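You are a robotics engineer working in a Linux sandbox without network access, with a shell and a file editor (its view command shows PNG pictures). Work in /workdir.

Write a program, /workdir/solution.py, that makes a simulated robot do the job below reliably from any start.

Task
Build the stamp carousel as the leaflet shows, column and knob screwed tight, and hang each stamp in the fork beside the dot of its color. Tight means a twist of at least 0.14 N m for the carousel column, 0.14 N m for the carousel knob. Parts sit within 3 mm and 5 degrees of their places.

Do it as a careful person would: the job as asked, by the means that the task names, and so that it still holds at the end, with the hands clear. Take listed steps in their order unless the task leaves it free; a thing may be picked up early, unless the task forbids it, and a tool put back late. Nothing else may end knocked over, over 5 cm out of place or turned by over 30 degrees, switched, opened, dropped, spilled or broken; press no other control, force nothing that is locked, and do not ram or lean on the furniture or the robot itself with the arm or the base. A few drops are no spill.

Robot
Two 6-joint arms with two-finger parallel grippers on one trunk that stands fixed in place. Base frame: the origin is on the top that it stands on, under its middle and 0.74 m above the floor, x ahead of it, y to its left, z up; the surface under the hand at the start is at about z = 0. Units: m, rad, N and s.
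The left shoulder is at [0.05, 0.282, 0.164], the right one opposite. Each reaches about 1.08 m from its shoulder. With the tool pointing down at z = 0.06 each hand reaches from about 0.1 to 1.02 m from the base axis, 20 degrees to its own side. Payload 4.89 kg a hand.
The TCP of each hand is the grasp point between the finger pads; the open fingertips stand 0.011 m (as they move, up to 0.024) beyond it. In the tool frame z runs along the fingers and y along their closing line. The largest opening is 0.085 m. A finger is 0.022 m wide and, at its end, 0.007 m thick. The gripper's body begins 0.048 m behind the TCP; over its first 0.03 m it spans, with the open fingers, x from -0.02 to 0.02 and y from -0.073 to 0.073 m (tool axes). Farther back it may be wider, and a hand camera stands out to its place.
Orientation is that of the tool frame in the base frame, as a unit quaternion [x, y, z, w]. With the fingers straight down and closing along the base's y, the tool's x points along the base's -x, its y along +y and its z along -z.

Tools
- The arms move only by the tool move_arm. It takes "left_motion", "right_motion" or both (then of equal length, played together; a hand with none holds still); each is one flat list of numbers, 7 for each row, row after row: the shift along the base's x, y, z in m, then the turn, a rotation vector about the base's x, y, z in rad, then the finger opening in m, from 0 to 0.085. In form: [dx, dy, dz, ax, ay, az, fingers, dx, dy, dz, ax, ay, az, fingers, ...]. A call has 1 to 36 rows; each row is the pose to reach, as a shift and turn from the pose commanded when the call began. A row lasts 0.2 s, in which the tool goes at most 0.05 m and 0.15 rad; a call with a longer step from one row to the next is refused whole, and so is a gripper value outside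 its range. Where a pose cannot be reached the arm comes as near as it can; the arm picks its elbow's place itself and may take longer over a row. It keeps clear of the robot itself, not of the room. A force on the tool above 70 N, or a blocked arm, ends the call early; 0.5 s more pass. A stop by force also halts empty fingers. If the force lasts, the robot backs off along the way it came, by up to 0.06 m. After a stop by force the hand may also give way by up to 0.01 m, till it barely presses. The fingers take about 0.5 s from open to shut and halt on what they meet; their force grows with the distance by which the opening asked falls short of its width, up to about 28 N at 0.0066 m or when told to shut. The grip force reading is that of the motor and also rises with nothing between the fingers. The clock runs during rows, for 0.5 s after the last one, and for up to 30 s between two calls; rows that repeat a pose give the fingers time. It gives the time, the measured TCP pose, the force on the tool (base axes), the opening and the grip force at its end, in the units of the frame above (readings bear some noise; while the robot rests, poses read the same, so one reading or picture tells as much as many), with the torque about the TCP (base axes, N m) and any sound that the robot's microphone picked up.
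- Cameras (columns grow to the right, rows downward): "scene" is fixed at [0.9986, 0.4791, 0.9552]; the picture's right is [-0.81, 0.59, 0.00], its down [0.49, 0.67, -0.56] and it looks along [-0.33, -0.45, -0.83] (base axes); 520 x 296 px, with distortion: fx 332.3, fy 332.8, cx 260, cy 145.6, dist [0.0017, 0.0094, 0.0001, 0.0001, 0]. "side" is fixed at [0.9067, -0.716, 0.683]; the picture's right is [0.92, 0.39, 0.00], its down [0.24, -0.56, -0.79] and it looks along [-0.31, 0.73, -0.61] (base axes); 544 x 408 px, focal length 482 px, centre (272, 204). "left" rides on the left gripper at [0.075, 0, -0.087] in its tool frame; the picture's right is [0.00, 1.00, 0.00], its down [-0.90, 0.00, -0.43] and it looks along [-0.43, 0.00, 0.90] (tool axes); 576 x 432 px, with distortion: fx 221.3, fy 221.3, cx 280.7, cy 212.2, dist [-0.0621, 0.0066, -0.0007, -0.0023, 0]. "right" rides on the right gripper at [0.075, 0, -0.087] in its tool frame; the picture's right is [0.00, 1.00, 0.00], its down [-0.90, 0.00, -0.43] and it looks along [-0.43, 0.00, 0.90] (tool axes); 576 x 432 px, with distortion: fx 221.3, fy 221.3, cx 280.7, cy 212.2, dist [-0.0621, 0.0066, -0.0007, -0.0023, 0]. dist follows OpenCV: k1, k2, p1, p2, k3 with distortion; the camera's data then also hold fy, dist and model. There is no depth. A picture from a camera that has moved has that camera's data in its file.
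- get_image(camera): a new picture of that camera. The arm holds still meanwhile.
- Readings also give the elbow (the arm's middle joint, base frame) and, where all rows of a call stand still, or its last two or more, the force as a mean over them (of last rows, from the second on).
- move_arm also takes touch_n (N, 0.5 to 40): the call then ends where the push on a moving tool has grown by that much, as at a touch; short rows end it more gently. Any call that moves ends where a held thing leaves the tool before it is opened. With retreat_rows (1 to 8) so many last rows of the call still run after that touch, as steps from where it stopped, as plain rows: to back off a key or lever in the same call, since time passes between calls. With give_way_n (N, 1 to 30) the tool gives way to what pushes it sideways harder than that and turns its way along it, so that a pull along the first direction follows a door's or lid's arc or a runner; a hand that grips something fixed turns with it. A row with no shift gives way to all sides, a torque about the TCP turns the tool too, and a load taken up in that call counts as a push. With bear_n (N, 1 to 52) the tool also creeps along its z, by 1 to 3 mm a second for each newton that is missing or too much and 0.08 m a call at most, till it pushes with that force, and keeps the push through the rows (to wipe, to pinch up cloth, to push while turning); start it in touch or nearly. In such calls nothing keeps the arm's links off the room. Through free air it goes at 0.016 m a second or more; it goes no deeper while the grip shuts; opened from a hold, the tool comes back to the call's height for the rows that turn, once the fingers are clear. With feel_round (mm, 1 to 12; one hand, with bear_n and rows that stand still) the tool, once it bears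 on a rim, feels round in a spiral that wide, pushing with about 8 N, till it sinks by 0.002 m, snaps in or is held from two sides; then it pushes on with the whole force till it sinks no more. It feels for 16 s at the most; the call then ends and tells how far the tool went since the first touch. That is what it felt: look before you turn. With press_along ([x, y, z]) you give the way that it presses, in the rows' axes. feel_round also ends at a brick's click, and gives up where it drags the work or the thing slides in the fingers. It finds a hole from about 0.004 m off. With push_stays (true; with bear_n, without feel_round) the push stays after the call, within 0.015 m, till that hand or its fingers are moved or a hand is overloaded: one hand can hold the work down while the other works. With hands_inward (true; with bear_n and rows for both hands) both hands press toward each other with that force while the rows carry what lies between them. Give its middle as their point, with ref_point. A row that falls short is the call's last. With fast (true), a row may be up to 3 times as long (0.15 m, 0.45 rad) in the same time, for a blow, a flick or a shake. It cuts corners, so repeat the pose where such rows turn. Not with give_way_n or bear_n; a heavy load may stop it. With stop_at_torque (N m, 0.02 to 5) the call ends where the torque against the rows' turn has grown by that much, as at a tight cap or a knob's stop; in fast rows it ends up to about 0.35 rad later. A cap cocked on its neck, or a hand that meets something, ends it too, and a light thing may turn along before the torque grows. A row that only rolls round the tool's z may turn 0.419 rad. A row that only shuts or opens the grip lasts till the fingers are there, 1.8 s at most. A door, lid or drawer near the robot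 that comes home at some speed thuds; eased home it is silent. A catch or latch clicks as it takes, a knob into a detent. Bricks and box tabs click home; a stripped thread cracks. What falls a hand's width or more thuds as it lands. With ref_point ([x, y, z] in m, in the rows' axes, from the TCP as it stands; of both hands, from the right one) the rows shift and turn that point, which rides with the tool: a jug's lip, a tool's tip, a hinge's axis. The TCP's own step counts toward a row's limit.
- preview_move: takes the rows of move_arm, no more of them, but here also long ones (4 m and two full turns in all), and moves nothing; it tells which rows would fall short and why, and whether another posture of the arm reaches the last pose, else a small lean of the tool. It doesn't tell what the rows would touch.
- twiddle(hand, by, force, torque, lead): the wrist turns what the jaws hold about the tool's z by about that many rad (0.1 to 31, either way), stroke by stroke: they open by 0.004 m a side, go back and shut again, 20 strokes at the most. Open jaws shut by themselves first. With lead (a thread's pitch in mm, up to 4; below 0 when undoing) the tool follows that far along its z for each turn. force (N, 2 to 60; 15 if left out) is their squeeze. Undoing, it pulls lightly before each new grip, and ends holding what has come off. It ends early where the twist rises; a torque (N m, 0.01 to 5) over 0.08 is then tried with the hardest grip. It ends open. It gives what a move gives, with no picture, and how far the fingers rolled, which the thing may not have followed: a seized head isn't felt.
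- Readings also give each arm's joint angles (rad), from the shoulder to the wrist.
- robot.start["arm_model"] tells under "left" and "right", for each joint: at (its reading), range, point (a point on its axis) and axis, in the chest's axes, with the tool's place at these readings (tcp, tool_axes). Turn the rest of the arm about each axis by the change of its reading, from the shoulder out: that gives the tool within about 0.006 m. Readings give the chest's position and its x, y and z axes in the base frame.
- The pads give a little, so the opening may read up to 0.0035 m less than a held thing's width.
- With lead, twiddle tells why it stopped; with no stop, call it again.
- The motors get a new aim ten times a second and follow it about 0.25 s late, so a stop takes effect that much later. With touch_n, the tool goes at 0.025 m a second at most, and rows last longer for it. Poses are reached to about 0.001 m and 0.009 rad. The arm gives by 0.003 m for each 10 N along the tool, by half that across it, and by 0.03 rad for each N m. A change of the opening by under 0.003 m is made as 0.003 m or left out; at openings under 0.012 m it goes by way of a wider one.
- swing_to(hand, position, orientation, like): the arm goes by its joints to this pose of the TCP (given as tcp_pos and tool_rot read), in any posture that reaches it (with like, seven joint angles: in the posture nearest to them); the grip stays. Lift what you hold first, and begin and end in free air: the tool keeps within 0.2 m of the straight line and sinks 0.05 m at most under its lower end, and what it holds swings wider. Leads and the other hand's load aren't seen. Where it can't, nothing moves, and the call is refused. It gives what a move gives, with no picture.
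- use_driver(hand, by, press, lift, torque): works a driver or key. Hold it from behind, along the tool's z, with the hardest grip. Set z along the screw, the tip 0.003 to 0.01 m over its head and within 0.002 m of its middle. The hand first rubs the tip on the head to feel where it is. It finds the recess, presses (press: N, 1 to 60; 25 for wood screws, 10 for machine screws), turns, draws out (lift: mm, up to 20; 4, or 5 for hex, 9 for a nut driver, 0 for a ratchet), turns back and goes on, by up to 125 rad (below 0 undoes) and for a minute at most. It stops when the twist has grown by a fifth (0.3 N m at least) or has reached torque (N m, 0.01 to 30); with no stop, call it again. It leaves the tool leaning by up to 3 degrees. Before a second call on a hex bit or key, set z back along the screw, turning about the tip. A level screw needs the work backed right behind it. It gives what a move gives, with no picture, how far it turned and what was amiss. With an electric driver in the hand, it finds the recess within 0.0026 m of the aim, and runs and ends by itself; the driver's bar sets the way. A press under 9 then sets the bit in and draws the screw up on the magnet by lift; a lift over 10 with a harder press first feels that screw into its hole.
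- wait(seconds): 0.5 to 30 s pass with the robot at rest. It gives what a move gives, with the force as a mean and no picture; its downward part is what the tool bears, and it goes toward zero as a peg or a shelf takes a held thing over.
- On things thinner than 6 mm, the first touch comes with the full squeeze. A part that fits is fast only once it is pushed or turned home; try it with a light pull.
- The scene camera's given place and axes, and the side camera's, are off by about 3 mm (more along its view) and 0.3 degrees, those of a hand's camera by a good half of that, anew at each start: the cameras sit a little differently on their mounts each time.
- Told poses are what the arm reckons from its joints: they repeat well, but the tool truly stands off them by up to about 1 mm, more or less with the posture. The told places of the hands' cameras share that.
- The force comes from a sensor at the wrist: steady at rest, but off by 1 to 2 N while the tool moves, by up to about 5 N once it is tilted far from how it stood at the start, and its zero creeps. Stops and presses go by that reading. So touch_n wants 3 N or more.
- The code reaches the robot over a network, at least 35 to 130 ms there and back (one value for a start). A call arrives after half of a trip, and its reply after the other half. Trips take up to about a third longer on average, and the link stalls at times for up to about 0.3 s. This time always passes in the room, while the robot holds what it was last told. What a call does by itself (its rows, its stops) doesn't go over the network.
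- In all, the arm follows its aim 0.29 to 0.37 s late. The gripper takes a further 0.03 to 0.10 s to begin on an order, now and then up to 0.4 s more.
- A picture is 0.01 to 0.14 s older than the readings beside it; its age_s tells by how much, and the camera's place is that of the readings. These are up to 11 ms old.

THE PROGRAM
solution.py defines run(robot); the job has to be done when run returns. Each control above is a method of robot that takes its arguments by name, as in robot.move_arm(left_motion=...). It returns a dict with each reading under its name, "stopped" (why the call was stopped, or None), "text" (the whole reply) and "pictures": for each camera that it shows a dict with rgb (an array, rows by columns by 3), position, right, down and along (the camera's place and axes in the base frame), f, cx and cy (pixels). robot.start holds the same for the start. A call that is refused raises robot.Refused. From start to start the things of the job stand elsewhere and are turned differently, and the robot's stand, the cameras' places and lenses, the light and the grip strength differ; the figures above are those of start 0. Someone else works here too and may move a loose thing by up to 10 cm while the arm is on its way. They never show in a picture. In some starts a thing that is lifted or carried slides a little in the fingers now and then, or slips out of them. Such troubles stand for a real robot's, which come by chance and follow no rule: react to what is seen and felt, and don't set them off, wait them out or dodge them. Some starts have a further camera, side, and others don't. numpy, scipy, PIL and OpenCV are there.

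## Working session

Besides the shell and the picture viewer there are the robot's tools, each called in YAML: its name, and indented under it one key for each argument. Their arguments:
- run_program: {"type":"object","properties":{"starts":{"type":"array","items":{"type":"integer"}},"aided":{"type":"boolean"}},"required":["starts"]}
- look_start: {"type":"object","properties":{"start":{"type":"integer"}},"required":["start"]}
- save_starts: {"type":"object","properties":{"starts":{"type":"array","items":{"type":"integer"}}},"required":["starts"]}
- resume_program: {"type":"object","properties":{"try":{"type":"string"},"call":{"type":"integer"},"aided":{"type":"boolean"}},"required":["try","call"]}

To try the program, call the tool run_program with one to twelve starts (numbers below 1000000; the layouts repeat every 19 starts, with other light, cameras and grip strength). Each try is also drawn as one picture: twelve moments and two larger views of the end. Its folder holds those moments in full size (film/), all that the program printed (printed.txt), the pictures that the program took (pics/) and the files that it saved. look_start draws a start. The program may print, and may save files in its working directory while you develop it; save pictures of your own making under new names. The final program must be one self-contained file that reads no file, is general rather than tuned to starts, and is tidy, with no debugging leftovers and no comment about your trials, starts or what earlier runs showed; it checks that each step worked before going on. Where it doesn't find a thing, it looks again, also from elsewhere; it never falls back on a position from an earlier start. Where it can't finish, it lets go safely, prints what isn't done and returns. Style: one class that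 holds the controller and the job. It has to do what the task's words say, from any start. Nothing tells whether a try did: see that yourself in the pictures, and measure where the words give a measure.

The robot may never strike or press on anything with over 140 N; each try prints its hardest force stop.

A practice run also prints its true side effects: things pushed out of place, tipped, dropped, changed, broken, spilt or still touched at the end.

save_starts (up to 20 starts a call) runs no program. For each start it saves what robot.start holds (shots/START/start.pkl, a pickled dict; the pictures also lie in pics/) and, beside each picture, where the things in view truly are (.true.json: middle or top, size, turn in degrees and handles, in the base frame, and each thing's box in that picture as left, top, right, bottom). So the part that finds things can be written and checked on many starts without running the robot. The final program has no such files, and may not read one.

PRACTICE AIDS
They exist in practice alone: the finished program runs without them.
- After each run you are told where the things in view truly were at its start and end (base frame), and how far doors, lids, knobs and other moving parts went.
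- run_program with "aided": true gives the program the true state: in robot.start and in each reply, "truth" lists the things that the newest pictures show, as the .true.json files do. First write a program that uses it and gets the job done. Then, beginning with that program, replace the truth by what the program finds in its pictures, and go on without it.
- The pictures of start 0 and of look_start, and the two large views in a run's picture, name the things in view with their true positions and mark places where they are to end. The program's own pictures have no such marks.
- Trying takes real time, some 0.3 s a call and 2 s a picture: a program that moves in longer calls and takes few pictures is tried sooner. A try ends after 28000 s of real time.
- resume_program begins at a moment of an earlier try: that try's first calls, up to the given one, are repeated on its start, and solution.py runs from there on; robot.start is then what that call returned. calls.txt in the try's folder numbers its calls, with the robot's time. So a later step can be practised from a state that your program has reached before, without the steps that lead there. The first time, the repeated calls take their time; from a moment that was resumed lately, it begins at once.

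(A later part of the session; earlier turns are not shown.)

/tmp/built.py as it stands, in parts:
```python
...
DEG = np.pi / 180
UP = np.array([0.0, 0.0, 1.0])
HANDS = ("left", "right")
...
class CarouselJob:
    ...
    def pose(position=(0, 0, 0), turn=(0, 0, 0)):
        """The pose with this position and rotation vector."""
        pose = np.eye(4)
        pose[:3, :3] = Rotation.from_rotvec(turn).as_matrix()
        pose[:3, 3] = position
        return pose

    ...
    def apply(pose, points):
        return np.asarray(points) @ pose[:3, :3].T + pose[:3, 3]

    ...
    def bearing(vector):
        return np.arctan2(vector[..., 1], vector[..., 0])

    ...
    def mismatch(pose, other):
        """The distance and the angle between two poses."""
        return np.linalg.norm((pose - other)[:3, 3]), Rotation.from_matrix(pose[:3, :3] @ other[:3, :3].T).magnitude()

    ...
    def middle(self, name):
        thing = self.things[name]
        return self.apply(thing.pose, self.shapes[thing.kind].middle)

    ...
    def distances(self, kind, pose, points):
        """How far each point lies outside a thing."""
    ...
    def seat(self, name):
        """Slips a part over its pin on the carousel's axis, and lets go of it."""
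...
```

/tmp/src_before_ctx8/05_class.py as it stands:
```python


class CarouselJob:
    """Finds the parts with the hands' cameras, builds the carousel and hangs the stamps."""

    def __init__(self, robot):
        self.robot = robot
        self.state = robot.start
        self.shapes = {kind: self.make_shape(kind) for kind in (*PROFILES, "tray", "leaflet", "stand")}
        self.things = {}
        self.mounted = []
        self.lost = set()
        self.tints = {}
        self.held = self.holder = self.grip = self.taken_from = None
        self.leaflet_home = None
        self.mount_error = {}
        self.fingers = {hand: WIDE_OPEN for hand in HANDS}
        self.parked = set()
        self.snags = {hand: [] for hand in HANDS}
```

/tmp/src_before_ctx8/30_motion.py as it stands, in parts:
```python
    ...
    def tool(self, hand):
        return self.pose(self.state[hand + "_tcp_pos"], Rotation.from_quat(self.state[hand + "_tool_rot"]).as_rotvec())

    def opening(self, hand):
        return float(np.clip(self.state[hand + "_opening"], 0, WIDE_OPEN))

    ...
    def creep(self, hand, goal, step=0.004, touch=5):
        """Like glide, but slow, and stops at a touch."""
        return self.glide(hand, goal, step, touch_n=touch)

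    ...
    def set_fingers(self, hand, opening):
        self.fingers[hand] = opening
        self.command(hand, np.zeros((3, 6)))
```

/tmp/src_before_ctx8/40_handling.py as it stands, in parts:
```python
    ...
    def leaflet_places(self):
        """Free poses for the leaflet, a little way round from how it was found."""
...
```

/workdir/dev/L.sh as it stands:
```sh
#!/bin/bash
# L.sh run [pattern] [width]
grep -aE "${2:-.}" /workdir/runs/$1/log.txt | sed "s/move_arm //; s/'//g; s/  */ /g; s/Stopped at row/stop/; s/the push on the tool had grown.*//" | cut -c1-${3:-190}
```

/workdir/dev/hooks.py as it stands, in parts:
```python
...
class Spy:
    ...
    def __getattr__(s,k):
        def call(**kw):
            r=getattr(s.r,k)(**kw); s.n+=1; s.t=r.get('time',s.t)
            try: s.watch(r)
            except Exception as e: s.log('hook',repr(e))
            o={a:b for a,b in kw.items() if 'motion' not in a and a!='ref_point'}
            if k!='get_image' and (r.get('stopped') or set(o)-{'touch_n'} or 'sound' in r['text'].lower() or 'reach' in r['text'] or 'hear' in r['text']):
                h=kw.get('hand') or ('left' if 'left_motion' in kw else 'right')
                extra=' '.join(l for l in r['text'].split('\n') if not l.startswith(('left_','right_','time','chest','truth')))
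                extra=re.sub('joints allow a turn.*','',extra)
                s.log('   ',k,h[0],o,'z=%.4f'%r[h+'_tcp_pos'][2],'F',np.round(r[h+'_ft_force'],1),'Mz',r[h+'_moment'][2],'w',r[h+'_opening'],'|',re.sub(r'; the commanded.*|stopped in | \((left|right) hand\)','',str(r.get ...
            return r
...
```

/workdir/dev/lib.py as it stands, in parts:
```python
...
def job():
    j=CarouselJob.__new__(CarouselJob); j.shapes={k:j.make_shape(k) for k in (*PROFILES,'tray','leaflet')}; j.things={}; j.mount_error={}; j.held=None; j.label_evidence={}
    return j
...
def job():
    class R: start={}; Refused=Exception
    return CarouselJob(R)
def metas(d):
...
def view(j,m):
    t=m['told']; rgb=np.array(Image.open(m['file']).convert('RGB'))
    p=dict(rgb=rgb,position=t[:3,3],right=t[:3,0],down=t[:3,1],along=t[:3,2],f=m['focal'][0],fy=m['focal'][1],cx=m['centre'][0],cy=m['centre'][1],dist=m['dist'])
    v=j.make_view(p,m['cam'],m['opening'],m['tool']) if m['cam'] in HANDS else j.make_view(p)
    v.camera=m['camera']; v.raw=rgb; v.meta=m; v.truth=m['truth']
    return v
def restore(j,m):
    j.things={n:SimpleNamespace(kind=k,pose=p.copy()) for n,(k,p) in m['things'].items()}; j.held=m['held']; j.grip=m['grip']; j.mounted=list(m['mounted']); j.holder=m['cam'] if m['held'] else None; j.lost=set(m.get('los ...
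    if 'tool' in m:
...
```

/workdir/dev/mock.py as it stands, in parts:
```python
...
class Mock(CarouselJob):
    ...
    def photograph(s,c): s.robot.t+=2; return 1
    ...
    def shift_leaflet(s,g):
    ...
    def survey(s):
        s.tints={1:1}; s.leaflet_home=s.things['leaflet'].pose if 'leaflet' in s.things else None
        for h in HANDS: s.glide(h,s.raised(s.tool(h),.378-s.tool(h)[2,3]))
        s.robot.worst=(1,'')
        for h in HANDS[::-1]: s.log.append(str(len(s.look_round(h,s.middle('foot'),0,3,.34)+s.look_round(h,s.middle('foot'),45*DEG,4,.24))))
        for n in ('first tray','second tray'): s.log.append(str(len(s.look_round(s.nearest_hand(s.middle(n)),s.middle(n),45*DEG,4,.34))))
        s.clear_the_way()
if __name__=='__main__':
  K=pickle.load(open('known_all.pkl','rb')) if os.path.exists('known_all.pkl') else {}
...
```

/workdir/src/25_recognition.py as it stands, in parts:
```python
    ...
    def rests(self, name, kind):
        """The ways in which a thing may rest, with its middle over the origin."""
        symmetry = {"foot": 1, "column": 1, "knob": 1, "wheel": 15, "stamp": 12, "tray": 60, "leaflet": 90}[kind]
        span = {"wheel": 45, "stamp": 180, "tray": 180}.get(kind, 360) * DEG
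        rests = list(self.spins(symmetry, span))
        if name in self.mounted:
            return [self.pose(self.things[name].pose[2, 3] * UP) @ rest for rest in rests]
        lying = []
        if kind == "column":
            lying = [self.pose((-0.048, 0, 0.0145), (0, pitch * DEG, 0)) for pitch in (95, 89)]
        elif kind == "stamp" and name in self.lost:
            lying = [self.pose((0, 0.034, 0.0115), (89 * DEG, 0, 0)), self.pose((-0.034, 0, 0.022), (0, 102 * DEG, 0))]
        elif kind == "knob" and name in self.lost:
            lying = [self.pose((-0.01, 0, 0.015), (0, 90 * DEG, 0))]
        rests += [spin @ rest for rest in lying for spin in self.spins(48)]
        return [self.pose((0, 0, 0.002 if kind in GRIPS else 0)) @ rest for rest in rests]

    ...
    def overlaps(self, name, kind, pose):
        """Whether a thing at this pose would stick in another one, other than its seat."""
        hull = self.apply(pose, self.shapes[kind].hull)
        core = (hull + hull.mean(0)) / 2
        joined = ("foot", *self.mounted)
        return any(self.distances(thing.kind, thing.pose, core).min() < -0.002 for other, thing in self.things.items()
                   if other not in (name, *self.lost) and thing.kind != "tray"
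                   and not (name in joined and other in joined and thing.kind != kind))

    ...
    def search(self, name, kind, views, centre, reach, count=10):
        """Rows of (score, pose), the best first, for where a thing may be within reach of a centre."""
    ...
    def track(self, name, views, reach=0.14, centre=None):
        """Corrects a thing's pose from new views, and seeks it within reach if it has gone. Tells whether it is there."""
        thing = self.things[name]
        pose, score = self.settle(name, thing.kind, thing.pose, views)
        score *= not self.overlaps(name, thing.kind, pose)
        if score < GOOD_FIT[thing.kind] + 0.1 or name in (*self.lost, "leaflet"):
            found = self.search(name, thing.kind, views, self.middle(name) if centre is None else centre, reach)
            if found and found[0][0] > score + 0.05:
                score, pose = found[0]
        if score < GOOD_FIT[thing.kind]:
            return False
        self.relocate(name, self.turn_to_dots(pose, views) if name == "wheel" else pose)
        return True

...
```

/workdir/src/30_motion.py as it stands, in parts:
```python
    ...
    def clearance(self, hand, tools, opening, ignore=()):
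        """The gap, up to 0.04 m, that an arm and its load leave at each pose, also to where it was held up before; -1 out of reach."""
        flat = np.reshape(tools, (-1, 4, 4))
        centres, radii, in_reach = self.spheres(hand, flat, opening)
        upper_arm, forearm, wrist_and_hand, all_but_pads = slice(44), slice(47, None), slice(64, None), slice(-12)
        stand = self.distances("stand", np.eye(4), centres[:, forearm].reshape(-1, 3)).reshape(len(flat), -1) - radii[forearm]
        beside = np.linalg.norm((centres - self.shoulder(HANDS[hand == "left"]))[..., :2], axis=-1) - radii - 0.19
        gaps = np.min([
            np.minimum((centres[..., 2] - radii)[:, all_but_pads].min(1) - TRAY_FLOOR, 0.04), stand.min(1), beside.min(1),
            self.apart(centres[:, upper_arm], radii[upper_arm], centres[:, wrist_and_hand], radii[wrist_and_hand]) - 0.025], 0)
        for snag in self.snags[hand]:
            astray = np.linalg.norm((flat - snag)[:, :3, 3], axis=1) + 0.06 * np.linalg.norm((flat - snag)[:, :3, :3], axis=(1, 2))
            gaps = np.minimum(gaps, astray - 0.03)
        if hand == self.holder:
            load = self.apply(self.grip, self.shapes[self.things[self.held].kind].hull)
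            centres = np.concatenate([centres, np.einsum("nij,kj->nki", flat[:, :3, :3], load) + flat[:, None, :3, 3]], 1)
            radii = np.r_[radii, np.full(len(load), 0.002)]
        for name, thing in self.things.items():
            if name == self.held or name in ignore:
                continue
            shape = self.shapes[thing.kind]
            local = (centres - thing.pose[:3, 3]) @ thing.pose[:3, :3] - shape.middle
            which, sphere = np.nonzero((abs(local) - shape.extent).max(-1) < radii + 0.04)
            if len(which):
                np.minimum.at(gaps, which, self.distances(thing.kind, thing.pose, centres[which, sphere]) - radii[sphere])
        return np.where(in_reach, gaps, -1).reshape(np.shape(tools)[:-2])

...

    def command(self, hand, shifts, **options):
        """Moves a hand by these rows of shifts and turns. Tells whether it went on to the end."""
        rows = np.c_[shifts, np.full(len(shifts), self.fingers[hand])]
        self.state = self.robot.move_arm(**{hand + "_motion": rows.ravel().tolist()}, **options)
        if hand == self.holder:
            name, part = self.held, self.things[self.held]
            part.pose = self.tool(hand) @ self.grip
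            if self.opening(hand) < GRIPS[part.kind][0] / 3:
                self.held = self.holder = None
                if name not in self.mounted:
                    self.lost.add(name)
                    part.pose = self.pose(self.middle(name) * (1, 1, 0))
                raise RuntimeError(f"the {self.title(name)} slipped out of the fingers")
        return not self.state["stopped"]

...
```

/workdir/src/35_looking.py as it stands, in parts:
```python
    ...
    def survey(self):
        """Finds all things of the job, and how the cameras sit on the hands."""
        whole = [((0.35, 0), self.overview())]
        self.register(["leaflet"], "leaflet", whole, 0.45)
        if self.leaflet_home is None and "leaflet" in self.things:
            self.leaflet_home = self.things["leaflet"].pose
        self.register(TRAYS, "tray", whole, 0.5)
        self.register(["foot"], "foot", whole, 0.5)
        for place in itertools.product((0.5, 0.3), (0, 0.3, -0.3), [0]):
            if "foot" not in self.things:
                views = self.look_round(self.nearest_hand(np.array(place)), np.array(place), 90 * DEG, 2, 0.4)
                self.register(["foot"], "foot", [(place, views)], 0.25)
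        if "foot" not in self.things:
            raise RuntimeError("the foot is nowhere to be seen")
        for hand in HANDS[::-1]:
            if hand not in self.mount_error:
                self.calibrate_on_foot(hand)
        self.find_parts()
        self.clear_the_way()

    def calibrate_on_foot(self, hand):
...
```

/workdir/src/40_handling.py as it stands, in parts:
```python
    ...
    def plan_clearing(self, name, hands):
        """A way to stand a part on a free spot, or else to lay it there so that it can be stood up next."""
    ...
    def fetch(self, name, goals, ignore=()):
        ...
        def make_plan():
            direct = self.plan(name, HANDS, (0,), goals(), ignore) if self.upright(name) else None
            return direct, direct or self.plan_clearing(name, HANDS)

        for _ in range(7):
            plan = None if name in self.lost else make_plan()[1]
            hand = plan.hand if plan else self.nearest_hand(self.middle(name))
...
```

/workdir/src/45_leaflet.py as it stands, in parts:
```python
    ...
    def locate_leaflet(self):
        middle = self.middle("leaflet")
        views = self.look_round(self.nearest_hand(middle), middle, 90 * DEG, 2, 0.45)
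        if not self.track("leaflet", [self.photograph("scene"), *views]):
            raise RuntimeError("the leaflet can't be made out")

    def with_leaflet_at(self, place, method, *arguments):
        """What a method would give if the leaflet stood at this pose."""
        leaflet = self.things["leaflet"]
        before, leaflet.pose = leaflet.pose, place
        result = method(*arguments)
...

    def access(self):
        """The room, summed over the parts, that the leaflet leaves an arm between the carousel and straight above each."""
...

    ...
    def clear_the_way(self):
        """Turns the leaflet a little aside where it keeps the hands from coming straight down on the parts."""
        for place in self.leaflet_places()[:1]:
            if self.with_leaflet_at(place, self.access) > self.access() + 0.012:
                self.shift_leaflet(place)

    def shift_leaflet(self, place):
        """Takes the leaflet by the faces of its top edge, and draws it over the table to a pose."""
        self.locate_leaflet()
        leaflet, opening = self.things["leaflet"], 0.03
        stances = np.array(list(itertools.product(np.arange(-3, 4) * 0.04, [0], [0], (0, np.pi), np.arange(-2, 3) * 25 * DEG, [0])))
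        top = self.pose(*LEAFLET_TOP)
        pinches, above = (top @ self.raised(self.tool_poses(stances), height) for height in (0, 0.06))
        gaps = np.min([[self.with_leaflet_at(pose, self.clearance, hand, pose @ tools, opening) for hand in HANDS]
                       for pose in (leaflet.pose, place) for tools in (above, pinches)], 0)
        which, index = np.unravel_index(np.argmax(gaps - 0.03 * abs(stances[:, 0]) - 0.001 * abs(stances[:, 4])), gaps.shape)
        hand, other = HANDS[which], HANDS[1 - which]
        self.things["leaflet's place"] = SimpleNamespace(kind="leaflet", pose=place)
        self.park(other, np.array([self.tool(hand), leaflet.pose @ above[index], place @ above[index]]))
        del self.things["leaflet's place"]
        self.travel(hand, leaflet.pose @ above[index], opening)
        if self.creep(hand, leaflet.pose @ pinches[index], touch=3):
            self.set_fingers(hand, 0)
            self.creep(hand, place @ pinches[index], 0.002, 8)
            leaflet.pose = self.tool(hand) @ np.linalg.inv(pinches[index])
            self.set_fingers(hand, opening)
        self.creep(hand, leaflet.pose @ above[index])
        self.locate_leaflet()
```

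run_program:
  starts: [109,110,111,83,104]
  aided: true

```text
start 109: the program ran to its end; ended at 182 s after 83 calls; force stops 0; side effects: none; picture: runs/028_start109/film.png
truly, at the start (base frame, m): carousel foot middle [0.486, 0.041, 0.016], turned -31.0 degrees; carousel wheel middle [0.515, -0.235, 0.012], turned 107.0 degrees; paid stamp middle [0.57, 0.36, 0.038], turned -68.0 degrees; copy stamp middle [0.646, -0.312, 0.038], turned 75.0 degrees; draft stamp middle [0.63, 0.393, 0.038], turned -88.0 degrees; posted stamp middle [0.654, -0.167, 0.038], turned 102.0 degrees; entered stamp middle [0.565, 0.225, 0.038], turned 84.0 degrees; overdue stamp middle [0.645, 0.225, 0.038], turned 100.0 degrees; filed stamp middle [0.591, 0.473, 0.034], turned 43.0 degrees; void stamp middle [0.645, 0.3, 0.038], turned 92.0 degrees; carousel column middle [0.508, 0.321, 0.014], turned -48.0 degrees; carousel knob middle [0.428, 0.456, 0.01], turned -130.0 degrees; stamp tray middle [0.55, 0.3, 0.007], turned 90.0 degrees; wheel tray middle [0.55, -0.236, 0.006], turned 87.0 degrees; carousel leaflet middle [0.233, 0.128, 0.133], turned 102.0 degrees
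truly, at the end (base frame, m): carousel foot middle [0.486, 0.041, 0.016], turned -31.0 degrees; carousel wheel middle [0.515, -0.235, 0.012], turned 107.0 degrees; paid stamp middle [0.57, 0.36, 0.038], turned -68.0 degrees; copy stamp middle [0.646, -0.312, 0.038], turned 75.0 degrees; draft stamp middle [0.63, 0.393, 0.038], turned -88.0 degrees; posted stamp middle [0.654, -0.167, 0.038], turned 102.0 degrees; entered stamp middle [0.565, 0.225, 0.038], turned 84.0 degrees; overdue stamp middle [0.645, 0.225, 0.038], turned 100.0 degrees; filed stamp middle [0.591, 0.473, 0.034], turned 43.0 degrees; void stamp middle [0.645, 0.3, 0.038], turned 92.0 degrees; carousel column middle [0.508, 0.321, 0.014], turned -48.0 degrees; carousel knob middle [0.428, 0.456, 0.01], turned -130.0 degrees; stamp tray middle [0.55, 0.3, 0.007], turned 90.0 degrees

start 110: the program ran to its end; ended at 186 s after 81 calls; force stops 0; side effects: none; picture: runs/028_start110/film.png
truly, at the start (base frame, m): carousel foot middle [0.479, 0.031, 0.016], turned -161.0 degrees; carousel wheel middle [0.495, -0.221, 0.012], turned 97.0 degrees; paid stamp middle [0.545, 0.308, 0.038], turned 147.0 degrees; copy stamp middle [0.61, -0.32, 0.038], turned 65.0 degrees; draft stamp middle [0.618, 0.393, 0.038], turned 174.0 degrees; posted stamp middle [0.644, -0.179, 0.038], turned 92.0 degrees; entered stamp middle [0.565, 0.225, 0.038], turned 84.0 degrees; overdue stamp middle [0.645, 0.225, 0.038], turned 100.0 degrees; filed stamp middle [0.65, 0.458, 0.034], turned 156.0 degrees; void stamp middle [0.645, 0.3, 0.038], turned 92.0 degrees; carousel column middle [0.432, 0.335, 0.016], turned -165.0 degrees; carousel knob middle [0.45, 0.471, 0.01], turned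 122.0 degrees; stamp tray middle [0.55, 0.3, 0.007], turned 90.0 degrees; wheel tray middle [0.529, -0.229, 0.006], turned 77.0 degrees; carousel leaflet middle [0.216, 0.037, 0.133], turned 97.0 degrees
truly, at the end (base frame, m): carousel foot middle [0.479, 0.031, 0.016], turned -161.0 degrees; carousel wheel middle [0.495, -0.221, 0.012], turned 97.0 degrees; paid stamp middle [0.545, 0.308, 0.038], turned 147.0 degrees; copy stamp middle [0.61, -0.32, 0.038], turned 65.0 degrees; draft stamp middle [0.618, 0.393, 0.038], turned 174.0 degrees; posted stamp middle [0.644, -0.179, 0.038], turned 92.0 degrees; entered stamp middle [0.565, 0.225, 0.038], turned 84.0 degrees; overdue stamp middle [0.645, 0.225, 0.038], turned 100.0 degrees; filed stamp middle [0.65, 0.458, 0.034], turned 156.0 degrees; void stamp middle [0.645, 0.3, 0.038], turned 92.0 degrees; carousel column middle [0.432, 0.335, 0.016], turned -165.0 degrees; carousel knob middle [0.45, 0.471, 0.01], turned 122.0 degrees; carousel leaflet middle [0.213, 0.037, 0.133], turned 98.0 degrees; stamp tray middle [0.55, 0.3, 0.007], turned 90.0 degrees

start 111: the program ran to its end; ended at 203 s after 91 calls; force stops 0; side effects: none; picture: runs/028_start111/film.png
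truly, at the start (base frame, m): carousel foot middle [0.508, 0.049, 0.016], turned -43.0 degrees; carousel wheel middle [0.522, -0.237, 0.012], turned 100.0 degrees; paid stamp middle [0.535, 0.336, 0.038], turned 168.0 degrees; copy stamp middle [0.642, -0.33, 0.038], turned 68.0 degrees; draft stamp middle [0.614, 0.4, 0.038], turned 17.0 degrees; posted stamp middle [0.668, -0.187, 0.038], turned 95.0 degrees; entered stamp middle [0.579, 0.254, 0.038], turned 95.0 degrees; overdue stamp middle [0.658, 0.27, 0.038], turned 111.0 degrees; filed stamp middle [0.531, 0.413, 0.038], turned -92.0 degrees; void stamp middle [0.643, 0.343, 0.038], turned 103.0 degrees; carousel column middle [0.444, 0.324, 0.017], turned -143.0 degrees; carousel knob middle [0.462, 0.384, 0.014], turned 101.0 degrees; wheel tray middle [0.556, -0.243, 0.006], turned 80.0 degrees; stamp tray middle [0.55, 0.325, 0.007], turned 101.0 degrees
truly, at the end (base frame, m): carousel foot middle [0.508, 0.049, 0.016], turned -43.0 degrees; carousel wheel middle [0.522, -0.237, 0.012], turned 100.0 degrees; paid stamp middle [0.535, 0.336, 0.038], turned 168.0 degrees; copy stamp middle [0.642, -0.33, 0.038], turned 68.0 degrees; draft stamp middle [0.614, 0.4, 0.038], turned 17.0 degrees; posted stamp middle [0.668, -0.187, 0.038], turned 95.0 degrees; entered stamp middle [0.579, 0.254, 0.038], turned 95.0 degrees; overdue stamp middle [0.658, 0.27, 0.038], turned 111.0 degrees; filed stamp middle [0.531, 0.413, 0.038], turned -92.0 degrees; void stamp middle [0.643, 0.343, 0.038], turned 103.0 degrees; carousel column middle [0.444, 0.324, 0.017], turned -143.0 degrees; carousel knob middle [0.462, 0.384, 0.014], turned 101.0 degrees; stamp tray middle [0.55, 0.325, 0.007], turned 101.0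 degrees

start 83: the program ran to its end; ended at 197 s after 83 calls; force stops 0; side effects: none; picture: runs/028_start83/film.png
truly, at the start (base frame, m): carousel foot middle [0.544, 0.02, 0.016], turned -91.0 degrees; carousel wheel middle [0.473, -0.188, 0.012], turned 109.0 degrees; paid stamp middle [0.571, 0.29, 0.038], turned 98.0 degrees; copy stamp middle [0.607, -0.26, 0.038], turned 77.0 degrees; draft stamp middle [0.466, 0.466, 0.034], turned 158.0 degrees; posted stamp middle [0.61, -0.115, 0.038], turned 104.0 degrees; entered stamp middle [0.572, 0.215, 0.038], turned 85.0 degrees; overdue stamp middle [0.652, 0.217, 0.038], turned 101.0 degrees; filed stamp middle [0.569, 0.365, 0.038], turned 82.0 degrees; void stamp middle [0.617, 0.295, 0.038], turned 102.0 degrees; carousel column middle [0.506, 0.273, 0.014], turned -69.0 degrees; carousel knob middle [0.519, 0.377, 0.014], turned -17.0 degrees; stamp tray middle [0.556, 0.29, 0.007], turned 91.0 degrees; wheel tray middle [0.508, -0.188, 0.006], turned 89.0 degrees; carousel leaflet middle [0.214, 0.047, 0.133], turned 94.0 degrees
truly, at the end (base frame, m): carousel foot middle [0.544, 0.02, 0.016], turned -91.0 degrees; carousel wheel middle [0.473, -0.188, 0.012], turned 109.0 degrees; paid stamp middle [0.571, 0.29, 0.038], turned 98.0 degrees; copy stamp middle [0.607, -0.26, 0.038], turned 77.0 degrees; draft stamp middle [0.466, 0.466, 0.034], turned 158.0 degrees; posted stamp middle [0.61, -0.115, 0.038], turned 104.0 degrees; entered stamp middle [0.572, 0.215, 0.038], turned 85.0 degrees; overdue stamp middle [0.652, 0.217, 0.038], turned 101.0 degrees; filed stamp middle [0.569, 0.365, 0.038], turned 82.0 degrees; void stamp middle [0.617, 0.295, 0.038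], turned 102.0 degrees; carousel column middle [0.506, 0.273, 0.014], turned -69.0 degrees; carousel knob middle [0.519, 0.377, 0.014], turned -17.0 degrees

start 104: the program ran to its end; ended at 189 s after 83 calls; force stops 0; side effects: none; picture: runs/028_start104/film.png
truly, at the start (base frame, m): carousel foot middle [0.458, -0.011, 0.016], turned -137.0 degrees; carousel wheel middle [0.491, -0.268, 0.012], turned 109.0 degrees; paid stamp middle [0.506, 0.236, 0.038], turned 97.0 degrees; copy stamp middle [0.624, -0.341, 0.038], turned 77.0 degrees; draft stamp middle [0.543, 0.401, 0.034], turned 163.0 degrees; posted stamp middle [0.628, -0.196, 0.038], turned 104.0 degrees; entered stamp middle [0.506, 0.161, 0.038], turned 84.0 degrees; overdue stamp middle [0.586, 0.161, 0.038], turned 100.0 degrees; filed stamp middle [0.506, 0.311, 0.038], turned 81.0 degrees; void stamp middle [0.574, 0.264, 0.038], turned -24.0 degrees; carousel column middle [0.427, 0.29, 0.014], turned 172.0 degrees; carousel knob middle [0.404, 0.401, 0.01], turned 149.0 degrees; wheel tray middle [0.526, -0.269, 0.006], turned 89.0 degrees; stamp tray middle [0.491, 0.236, 0.007], turned 90.0 degrees
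truly, at the end (base frame, m): carousel foot middle [0.458, -0.011, 0.016], turned -137.0 degrees; carousel wheel middle [0.491, -0.268, 0.012], turned 109.0 degrees; paid stamp middle [0.506, 0.236, 0.038], turned 97.0 degrees; copy stamp middle [0.624, -0.341, 0.038], turned 77.0 degrees; draft stamp middle [0.543, 0.401, 0.034], turned 163.0 degrees; posted stamp middle [0.628, -0.196, 0.038], turned 104.0 degrees; entered stamp middle [0.506, 0.161, 0.038], turned 84.0 degrees; overdue stamp middle [0.586, 0.161, 0.038], turned 100.0 degrees; filed stamp middle [0.506, 0.311, 0.038], turned 81.0 degrees; void stamp middle [0.574, 0.264, 0.038], turned -24.0 degrees; carousel column middle [0.427, 0.29, 0.014], turned 172.0 degrees; carousel knob middle [0.404, 0.401, 0.01], turned 149.0 degrees; stamp tray middle [0.491, 0.236, 0.007], turned 90.0 degrees
```

```bash
cd /workdir && for s in 109 110 111 83 104; do echo == $s; dev/L.sh 028_start$s '.' 250 | sed -n '/shift_leaflet/,$p' | grep -v "first tray" | sed 's/np.float64//g' | head -16; done
```

```text
== 109
[60 115] shift_leaflet
[67 145] track leaflet True 3 0.51 [0.51 0.38] mv4.7 leaflet d=(21.3,6.8,z0.0) tilt0.0/0
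[67 145] leaflet [0.234 0.126] 102.5 -> [0.235 0.13 ] 103.0 ([0.233, 0.128, 0.133], 102.0, 0, True)
[70 152] fingers left 0.03 0.0304 [0.9, 1.4, 1.7] [-0.1, 0.24, -0.14]
[71 156] creep left True [ 0.18 0.118 0.265 1.569 0.375 -0.567] 0.4 0.2 [0.4, 1.3, 1.5] [-0.11, 0.17, -0.11] 0.0304 ([0.233, 0.128, 0.133], 102.0, 0, True)
[72 158] fingers left 0 0.0028 [0.4, 1.8, 1.5] [-0.11, 0.21, -0.13]
[73 160] MOVED leaflet [0.234, 0.129, 0.133] -> [0.237, 0.101, 0.133] yaw 103.0 83.0 tilt 0
[73 160] creep left True [ 0.184 0.109 0.265 1.211 0.375 -0.567] 0.5 0.4 [0.9, 1.4, 1.1] [-0.18, 0.26, -0.12] 0.0032 ([0.237, 0.101, 0.133], 83.0, 0, True)
[74 161] fingers left 0.03 0.03 [1.3, 1.0, 1.5] [-0.03, 0.24, -0.14]
[75 165] creep left True [ 0.154 0.113 0.317 1.217 0.378 -0.563] 0.4 0.1 [1.4, 1.3, 0.8] [-0.12, 0.21, -0.18] 0.03 ([0.237, 0.101, 0.133], 83.0, 0, True)
[77 170] fingers left 0.085 0.085 [-0.5, 0.1, -0.3] [-0.01, -0.07, 0.01]
[82 177] track leaflet True 3 0.55 [0.6 0.47] mv2.5 leaflet d=(20.1,0.2,z-0.2) tilt0.3/0
[82 177] leaflet [0.238 0.101] 82.8 -> [0.237 0.103] 83.2 ([0.237, 0.101, 0.133], 83.0, 0, True)
== 110
[60 118] shift_leaflet
[67 148] track leaflet True 3 0.46 [0.51 0.5 ] mv153.8 leaflet d=(-134.8,9.9,z-0.0) tilt0.0/0
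[67 148] leaflet [0.215 0.04 ] 97.1 -> [0.101 0.049] -82.9 ([0.216, 0.037, 0.133], 97.0, 0, True)
[71 160] fingers left 0.03 0.0299 [-0.3, 1.5, 1.0] [-0.16, -0.03, 0.12]
[72 163] l {touch_n: 3} z=0.2810 F [-0.5 1.4 0.7] Mz 0.1 w 0.0299 | row 13: the force on the tool changed by as much as was asked left 
[72 163] creep left False [ 0.157 0.056 0.265 1.465 -0.375 0.567] 18.7 0.4 [-0.5, 1.4, 0.7] [-0.16, -0.05, 0.1] 0.0299 ([0.213, 0.037, 0.133], 98.0, 0, True)
[73 167] creep left True [ 0.186 0.06 0.317 1.465 -0.375 0.567] 0.6 0.2 [-1.0, 1.3, -0.1] [-0.11, -0.05, 0.05] 0.0299 ([0.213, 0.037, 0.133], 98.0, 0, True)
[75 173] fingers left 0.085 0.085 [1.1, 0.1, -0.4] [0.01, 0.17, -0.01]
[80 181] track leaflet True 3 0.28 [0.44 0.31] mv150.1 leaflet d=(18.3,6.3,z0.0) tilt0.0/0
[80 181] leaflet [0.101 0.049] -82.9 -> [0.211 0.041] 97.8 ([0.213, 0.037, 0.133], 98.0, 0, True)
== 111
[69 152] shift_leaflet
[75 165] track leaflet True 3 0.54 [0.54 0.44] mv1.0 leaflet d=(18.6,1.3,z0.0) tilt0.0/0
[75 165] leaflet [0.205 0.117] 89.0 -> [0.205 0.116] 89.2 ([0.206, 0.114, 0.133], 89.0, 0, True)
[78 171] fingers left 0.03 0.0304 [2.5, -0.6, 0.9] [0.08, 0.36, 0.09]
[79 176] creep left True [ 0.149 0.116 0.265 -1.585 0. 0.524] 0.9 0.5 [2.6, -0.2, 0.7] [0.02, 0.36, 0.04] 0.0304 ([0.206, 0.114, 0.133], 89.0, 0, True)
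[80 177] fingers left 0 0.0028 [1.3, -0.4, 1.4] [0.03, 0.28, -0.01]
[81 181] creep left True [ 0.153 0.137 0.265 -1.938 0. 0.524] 0.7 0.3 [2.8, -0.7, 1.0] [-0.05, 0.41, 0.12] 0.0032 ([0.204, 0.117, 0.133], 70.0, 0, True)
[82 182] fingers left 0.03 0.0299 [2.6, -0.8, 1.3] [0.11, 0.39, 0.02]
[83 186] creep left True [ 0.125 0.148 0.316 -1.937 -0.005 0.524] 0.4 0.3 [2.7, -0.8, 0.7] [0.11, 0.36, 0.0] 0.0299 ([0.204, 0.117, 0.133], 70.0, 0, True)
[85 190] fingers left 0.085 0.085 [0.4, 0.4, 0.1] [-0.06, 0.05, -0.01]
[90 197] track leaflet True 3 0.56 [0.57 0.47] mv2.5 leaflet d=(18.1,-5.5,z-0.5) tilt0.3/0
[90 197] leaflet [0.205 0.116] 69.0 -> [0.203 0.118] 69.6 ([0.204, 0.117, 0.133], 70.0, 0, True)
== 83
[60 123] shift_leaflet
[67 153] track leaflet True 3 0.73 [0.73 0.47] mv1.3 leaflet d=(18.3,1.5,z0.0) tilt0.0/0
[67 153] leaflet [0.211 0.048] 93.6 -> [0.212 0.047] 93.7 ([0.214, 0.047, 0.133], 94.0, 0, True)
[70 161] fingers left 0.03 0.0302 [-1.6, 1.3, -0.6] [-0.15, -0.22, -0.02]
[71 166] creep left True [ 0.156 0.044 0.265 -1.736 -0.375 0.567] 0.8 0.4 [-2.1, 1.0, -0.6] [-0.14, -0.26, 0.02] 0.0302 ([0.214, 0.047, 0.133], 94.0, 0, True)
[72 167] fingers left 0 0.0029 [-2.2, 0.5, 0.9] [-0.17, -0.27, 0.06]
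[73 170] creep left True [ 0.158 0.064 0.265 -2.086 -0.375 0.567] 0.5 0.5 [-2.4, 1.2, -0.6] [-0.21, -0.17, 0.17] 0.0032 ([0.21, 0.048, 0.133], 74.0, 0, True)
[74 172] fingers left 0.03 0.0299 [-1.9, 1.1, -0.3] [-0.13, -0.24, 0.09]
[75 176] creep left True [ 0.129 0.072 0.317 -2.083 -0.383 0.568] 0.9 0.1 [-1.7, 0.9, -0.8] [-0.15, -0.22, 0.07] 0.0299 ([0.21, 0.048, 0.133], 74.0, 0, True)
[77 182] fingers left 0.085 0.085 [-0.8, 0.9, -1.1] [-0.11, -0.1, 0.0]
[82 189] track leaflet True 3 0.68 [0.71 0.46] mv2.3 leaflet d=(18.1,-5.2,z-0.1) tilt0.5/0
[82 189] leaflet [0.21 0.046] 73.8 -> [0.208 0.047] 74.6 ([0.21, 0.048, 0.133], 74.0, 0, True)
== 104
[60 119] shift_leaflet
[67 148] track leaflet True 3 0.62 [0.62 0.43] mv3.3 leaflet d=(20.1,-1.7,z0.0) tilt0.0/0
[67 148] leaflet [0.201 0.053] 85.8 -> [0.204 0.054] 85.9 ([0.204, 0.054, 0.133], 86.0, 0, True)
[70 156] fingers left 0.03 0.0295 [1.2, 0.6, 0.1] [0.0, 0.08, -0.11]
[71 160] creep left True [ 0.148 0.058 0.265 -1.871 -0.375 0.567] 0.6 0.4 [0.5, 0.4, 0.2] [0.01, 0.03, -0.05] 0.0295 ([0.204, 0.054, 0.133], 86.0, 0, True)
[72 162] fingers left 0 0.0028 [0.7, -0.2, 1.0] [0.03, -0.01, -0.06]
[73 165] MOVED leaflet [0.204, 0.054, 0.133] -> [0.225, 0.051, 0.133] yaw 86.0 86.0 tilt 0
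[73 165] creep left True [ 0.17 0.055 0.265 -1.874 -0.375 0.567] 0.4 0.2 [-1.5, 1.2, 2.6] [-0.1, -0.02, -0.07] 0.0028 ([0.225, 0.051, 0.133], 86.0, 0, True)
[74 167] fingers left 0.03 0.03 [0.0, 0.3, -0.6] [-0.03, -0.08, -0.02]
[75 171] creep left True [ 0.14 0.057 0.317 -1.877 -0.377 0.566] 0.1 0.0 [0.7, 0.2, 0.2] [0.04, 0.03, -0.06] 0.03 ([0.225, 0.051, 0.133], 86.0, 0, True)
[77 176] fingers left 0.085 0.085 [0.0, 0.3, 0.3] [-0.04, 0.0, 0.0]
[82 183] track leaflet True 3 0.56 [0.61 0.44] mv0.3 leaflet d=(20.5,-2.0,z0.0) tilt0.2/0
[82 183] leaflet [0.225 0.05 ] 85.6 -> [0.225 0.05 ] 85.8 ([0.225, 0.051, 0.133], 86.0, 0, True)
```

```bash
cd /workdir && grep -ah "blocked\|leant" runs/0*/log.txt | sed 's/.*| //' | cut -c1-110 | sort | uniq -c | sort -rn | head; python - <<'EOF'
def sub(p,a,b):
    s=open(p).read(); assert a in s,(p,a); open(p,'w').write(s.replace(a,b))
sub('src/25_recognition.py','''        """Whether a thing at this pose would stick in another one, other than its seat."""
        hull = self.apply(pose, self.shapes[kind].hull)
''','''        """Whether a thing at this pose would stick in the robot's stand, or in another thing that isn't its seat."""
        hull = self.apply(pose, self.shapes[kind].hull)
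        if self.distances("stand", np.eye(4), hull).min() < -0.015:
            return True
''')
sub('src/25_recognition.py','name in (*self.lost, "leaflet"):','name in self.lost:')
sub('src/35_looking.py','        self.clear_the_way()\n','')
sub('src/40_handling.py','''            return direct, direct or self.plan_clearing(name, HANDS)

''','''            return direct, direct or self.plan_clearing(name, HANDS)

        self.clear_the_way()
''')
sub('src/05_class.py','''        self.leaflet_home = None
''','''        self.leaflet_home, self.leaflet_berth, self.leaflet_shifts = None, 0.002, 0
''')
sub('src/30_motion.py','''                np.minimum.at(gaps, which, self.distances(thing.kind, thing.pose, centres[which, sphere]) - radii[sphere])
''','''                berth = radii[sphere] + self.leaflet_berth * (thing.kind == "leaflet" and sphere < wrist_and_hand.start)
                np.minimum.at(gaps, which, self.distances(thing.kind, thing.pose, centres[which, sphere]) - berth)
'''.replace('self.leaflet_berth * (thing.kind == "leaflet" and sphere < wrist_and_hand.start)','self.leaflet_berth * (thing.kind == "leaflet") * (sphere < wrist_and_hand.start)'))
sub('src/30_motion.py','''**options)
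        if hand == self.holder:
            name, part''','''**options)
        if "arm leant on" in self.state["text"] or "arm on something" in self.state["text"]:
            self.leaflet_berth = min(self.leaflet_berth + 0.005, 0.017)
            self.lost |= {"leaflet"} & set(self.things)
        if hand == self.holder:
            name, part''')
sub('src/45_leaflet.py','''        if not self.track("leaflet", [self.photograph("scene"), *views]):
            raise RuntimeError("the leaflet can't be made out")
''','''        self.lost.add("leaflet")
        self.track("leaflet", [self.photograph("scene"), *views])
        self.lost.remove("leaflet")
''')
sub('src/45_leaflet.py','''        for place in self.leaflet_places()[:1]:
            if self.with_leaflet_at(place, self.access) > self.access() + 0.012:
                self.shift_leaflet(place)
''','''        if "leaflet" in self.lost:
            self.locate_leaflet()
        for place in self.leaflet_places()[:1]:
            if self.leaflet_shifts < 3 and self.with_leaflet_at(place, self.access) > self.access() + 0.012:
                self.shift_leaflet(place)
''')
sub('src/45_leaflet.py','''        self.locate_leaflet()
        leaflet, opening''','''        self.leaflet_shifts += 1
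        self.locate_leaflet()
        leaflet, opening''')
sub('src/45_leaflet.py','''            self.creep(hand, place @ pinches[index], 0.002, 8)
            leaflet.pose = self.tool(hand) @ np.linalg.inv(pinches[index])
            self.set_fingers(hand, opening)
        self.creep(hand, leaflet.pose @ above[index])
        self.locate_leaflet()
''','''            if self.opening(hand) < 0.008:
                self.creep(hand, place @ pinches[index], 0.002, 8)
            drawn = self.tool(hand) @ np.linalg.inv(pinches[index])
            leaflet.pose = self.pose((*drawn[:2, 3], 0), self.bearing(drawn[:3, 0]) * UP)
            self.set_fingers(hand, opening)
        self.creep(hand, leaflet.pose @ above[index])
        self.locate_leaflet()
        distance, angle = self.mismatch(leaflet.pose, place)
        if distance > 0.012 or angle > 4 * DEG:
            raise RuntimeError("the leaflet didn't go along")
''')
sub('dev/hooks.py',"'reach' in r['text'] or","'reach' in r['text'] or 'leant' in r['text'] or")
sub('dev/mock.py',"        s.clear_the_way()\n","")
EOF
cd dev && cat > t46.py <<'EOF'
from lib import *
for run in ('028_start110','028_start109','028_start111','028_start83','028_start104'):
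    j=job(); M=[m for m in metas(run) if 'locate_leaflet' in m['tag']]
    for grp in (M[:3],M[3:]):
        restore(j,grp[0]); V=[view(j,m) for m in grp]; t=grp[-1]['known']['leaflet']
        r=j.search('leaflet','leaflet',V,j.middle('leaflet'),.14)
        print(run,t['centre'],t['yaw'],[(round(s,2),p[:2,3].round(3),round(j.bearing(p[:3,0])/DEG)) for s,p in r[:3]])
EOF
python t46.py
```

```text
      2 row 3: the arm was blocked (upper arm on something outside) right 
      1 row 2: the arm was blocked (upper arm on something outside) right 
028_start110 [0.216, 0.037, 0.133] 97.0 [(0.52, array([0.101, 0.05 ]), -83), (0.5, array([ 0.107, -0.   ]), -83), (0.46, array([0.216, 0.038]), 97)]
028_start110 [0.213, 0.037, 0.133] 98.0 [(0.44, array([0.212, 0.041]), 98), (0.31, array([0.196, 0.152]), 97)]
028_start109 [0.233, 0.128, 0.133] 102.0 [(0.51, array([0.234, 0.13 ]), 103), (0.37, array([0.136, 0.043]), -78), (0.33, array([0.209, 0.241]), 102)]
028_start109 [0.237, 0.101, 0.133] 83.0 [(0.6, array([0.238, 0.103]), 83), (0.37, array([0.253, 0.227]), 83), (0.36, array([0.228, 0.02 ]), 83)]
028_start111 [0.206, 0.114, 0.133] 89.0 [(0.54, array([0.205, 0.116]), 89), (0.44, array([0.092, 0.123]), -91), (0.34, array([0.206, 0.204]), 89)]
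028_start111 [0.204, 0.117, 0.133] 70.0 [(0.57, array([0.203, 0.119]), 70), (0.36, array([0.247, 0.235]), 70), (0.35, array([0.167, 0.022]), 69)]
028_start83 [0.214, 0.047, 0.133] 94.0 [(0.73, array([0.212, 0.047]), 94), (0.47, array([0.1  , 0.048]), -86), (0.44, array([0.207, 0.132]), 94)]
028_start83 [0.21, 0.048, 0.133] 74.0 [(0.71, array([0.209, 0.048]), 74), (0.46, array([ 0.184, -0.04 ]), 74), (0.44, array([0.227, 0.115]), 74)]
028_start104 [0.204, 0.054, 0.133] 86.0 [(0.62, array([0.204, 0.054]), 86), (0.43, array([0.212, 0.162]), 86), (0.41, array([0.094, 0.105]), -94)]
028_start104 [0.225, 0.051, 0.133] 86.0 [(0.61, array([0.225, 0.05 ]), 86), (0.45, array([0.116, 0.114]), -94), (0.42, array([0.234, 0.168]), 85)]
```

```bash
cd /workdir && sed -i 's/if self.distances("stand", np.eye(4), hull).min() < -0.015:/if self.distances("stand", np.eye(4), hull + 0.04 * UP).min() < -0.015:/' src/25_recognition.py && cd dev && python t46.py | head -5; cd ..; for s in 104 105 106 107 108 111 112 113; do echo == $s; dev/L.sh 024_start$s 'SETBACK|SNAG|MOVED|WRONG|AMISS|SLID|LOST|COLOUR|seek|set_right|False' 200 | head -24; done
```

```text
028_start110 [0.216, 0.037, 0.133] 97.0 [(0.46, array([0.216, 0.038]), 97), (0.31, array([0.202, 0.143]), 97), (0.29, array([ 0.225, -0.035]), 97)]
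028_start110 [0.213, 0.037, 0.133] 98.0 [(0.44, array([0.212, 0.041]), 98), (0.31, array([0.196, 0.152]), 97)]
028_start109 [0.233, 0.128, 0.133] 102.0 [(0.51, array([0.234, 0.13 ]), 103), (0.37, array([0.136, 0.043]), -78), (0.33, array([0.209, 0.241]), 102)]
028_start109 [0.237, 0.101, 0.133] 83.0 [(0.6, array([0.238, 0.103]), 83), (0.37, array([0.253, 0.227]), 83), (0.36, array([0.228, 0.02 ]), 83)]
028_start111 [0.206, 0.114, 0.133] 89.0 [(0.54, array([0.205, 0.116]), 89), (0.34, array([0.206, 0.204]), 89), (0.33, array([0.203, 0.022]), 89)]
== 104
[135 434] SLID wheel [-1.5 -0.4 22.4] -> [-1.5 0.4 27.3] tilt 0 open 0.0256
[345 1018] AMISS white out 0.8 side 0.4 up -0.5 yaw 5.0 tilt 0.6 TRUE out 1.1 side 0.1 z 0.087 yaw 5.0 tilt 0
[345 1018] set_right left white
== 105
[462 1315] SLID orange [ 0.4 -0.1 33.7] -> [ 1.4 0.3 36.9] tilt 0 open 0.0238
== 106
[336 1034] AMISS blue out -0.9 side -1.0 up 0.0 yaw -6.0 tilt 1.6 TRUE out -0.8 side -0.3 z 0.087 yaw -6.0 tilt 0
[336 1034] set_right right blue
[407 1193] SLID orange [ 1.1 -0.3 35.4] -> [ 1.8 0.1 40.4] tilt 0 open 0.0238
== 107
[309 973] AMISS white out 0.1 side 0.1 up -0.4 yaw -6.6 tilt 0.6 TRUE out -0.1 side 0.7 z 0.087 yaw -7.0 tilt 0
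[309 973] set_right left white
[356 1067] AMISS purple out 1.0 side -0.8 up 0.7 yaw 5.9 tilt 0.4 TRUE out 1.9 side 0.4 z 0.087 yaw 6.0 tilt 0
[356 1067] set_right left purple
[406 1176] AMISS blue out 1.2 side 0.5 up 1.4 yaw -3.9 tilt 2.0 TRUE out 1.2 side -0.6 z 0.087 yaw -4.0 tilt 0
[406 1176] set_right right blue
== 108
== 111
[74 173] SLID column [-11. -0.3 17.2] -> [-112.3 19.3 146.4] tilt 88 open 0.0
[74 173] SETBACK RuntimeError(the column slipped out of the fingers)
[162 491] stalls False 0.23 turned 35.9 open Mz -0.06 [(foot, -44.0), (column, -160.0), (knob, 101.0)]
[581 1570] SLID orange [14.6 0.4 33.9] -> [15.7 -0. 37. ] tilt 1 open 0.0237
== 112
[92 220] MOVED column [0.642, 0.094, 0.01] -> [0.645, 0.091, 0.01] yaw 123.0 126.0 tilt 95
[96 233] SLID column [-8.7 0. 15.9] -> [-5.9 -0. 19. ] tilt 3 open 0.0155
[114 272] SLID column [ 0.9 -0.1 12. ] -> [ 1.7 -0.2 14.4] tilt 2 open 0.0155
[405 1164] SLID orange [ 0.5 1. 34.7] -> [ 0.7 1.3 40.8] tilt 0 open 0.0236
== 113
[237 810] AMISS red out 0.1 side 0.0 up 0.3 yaw 6.0 tilt 0.5 TRUE out 0.5 side 0.2 z 0.087 yaw 6.0 tilt 0
[237 810] set_right left red
```

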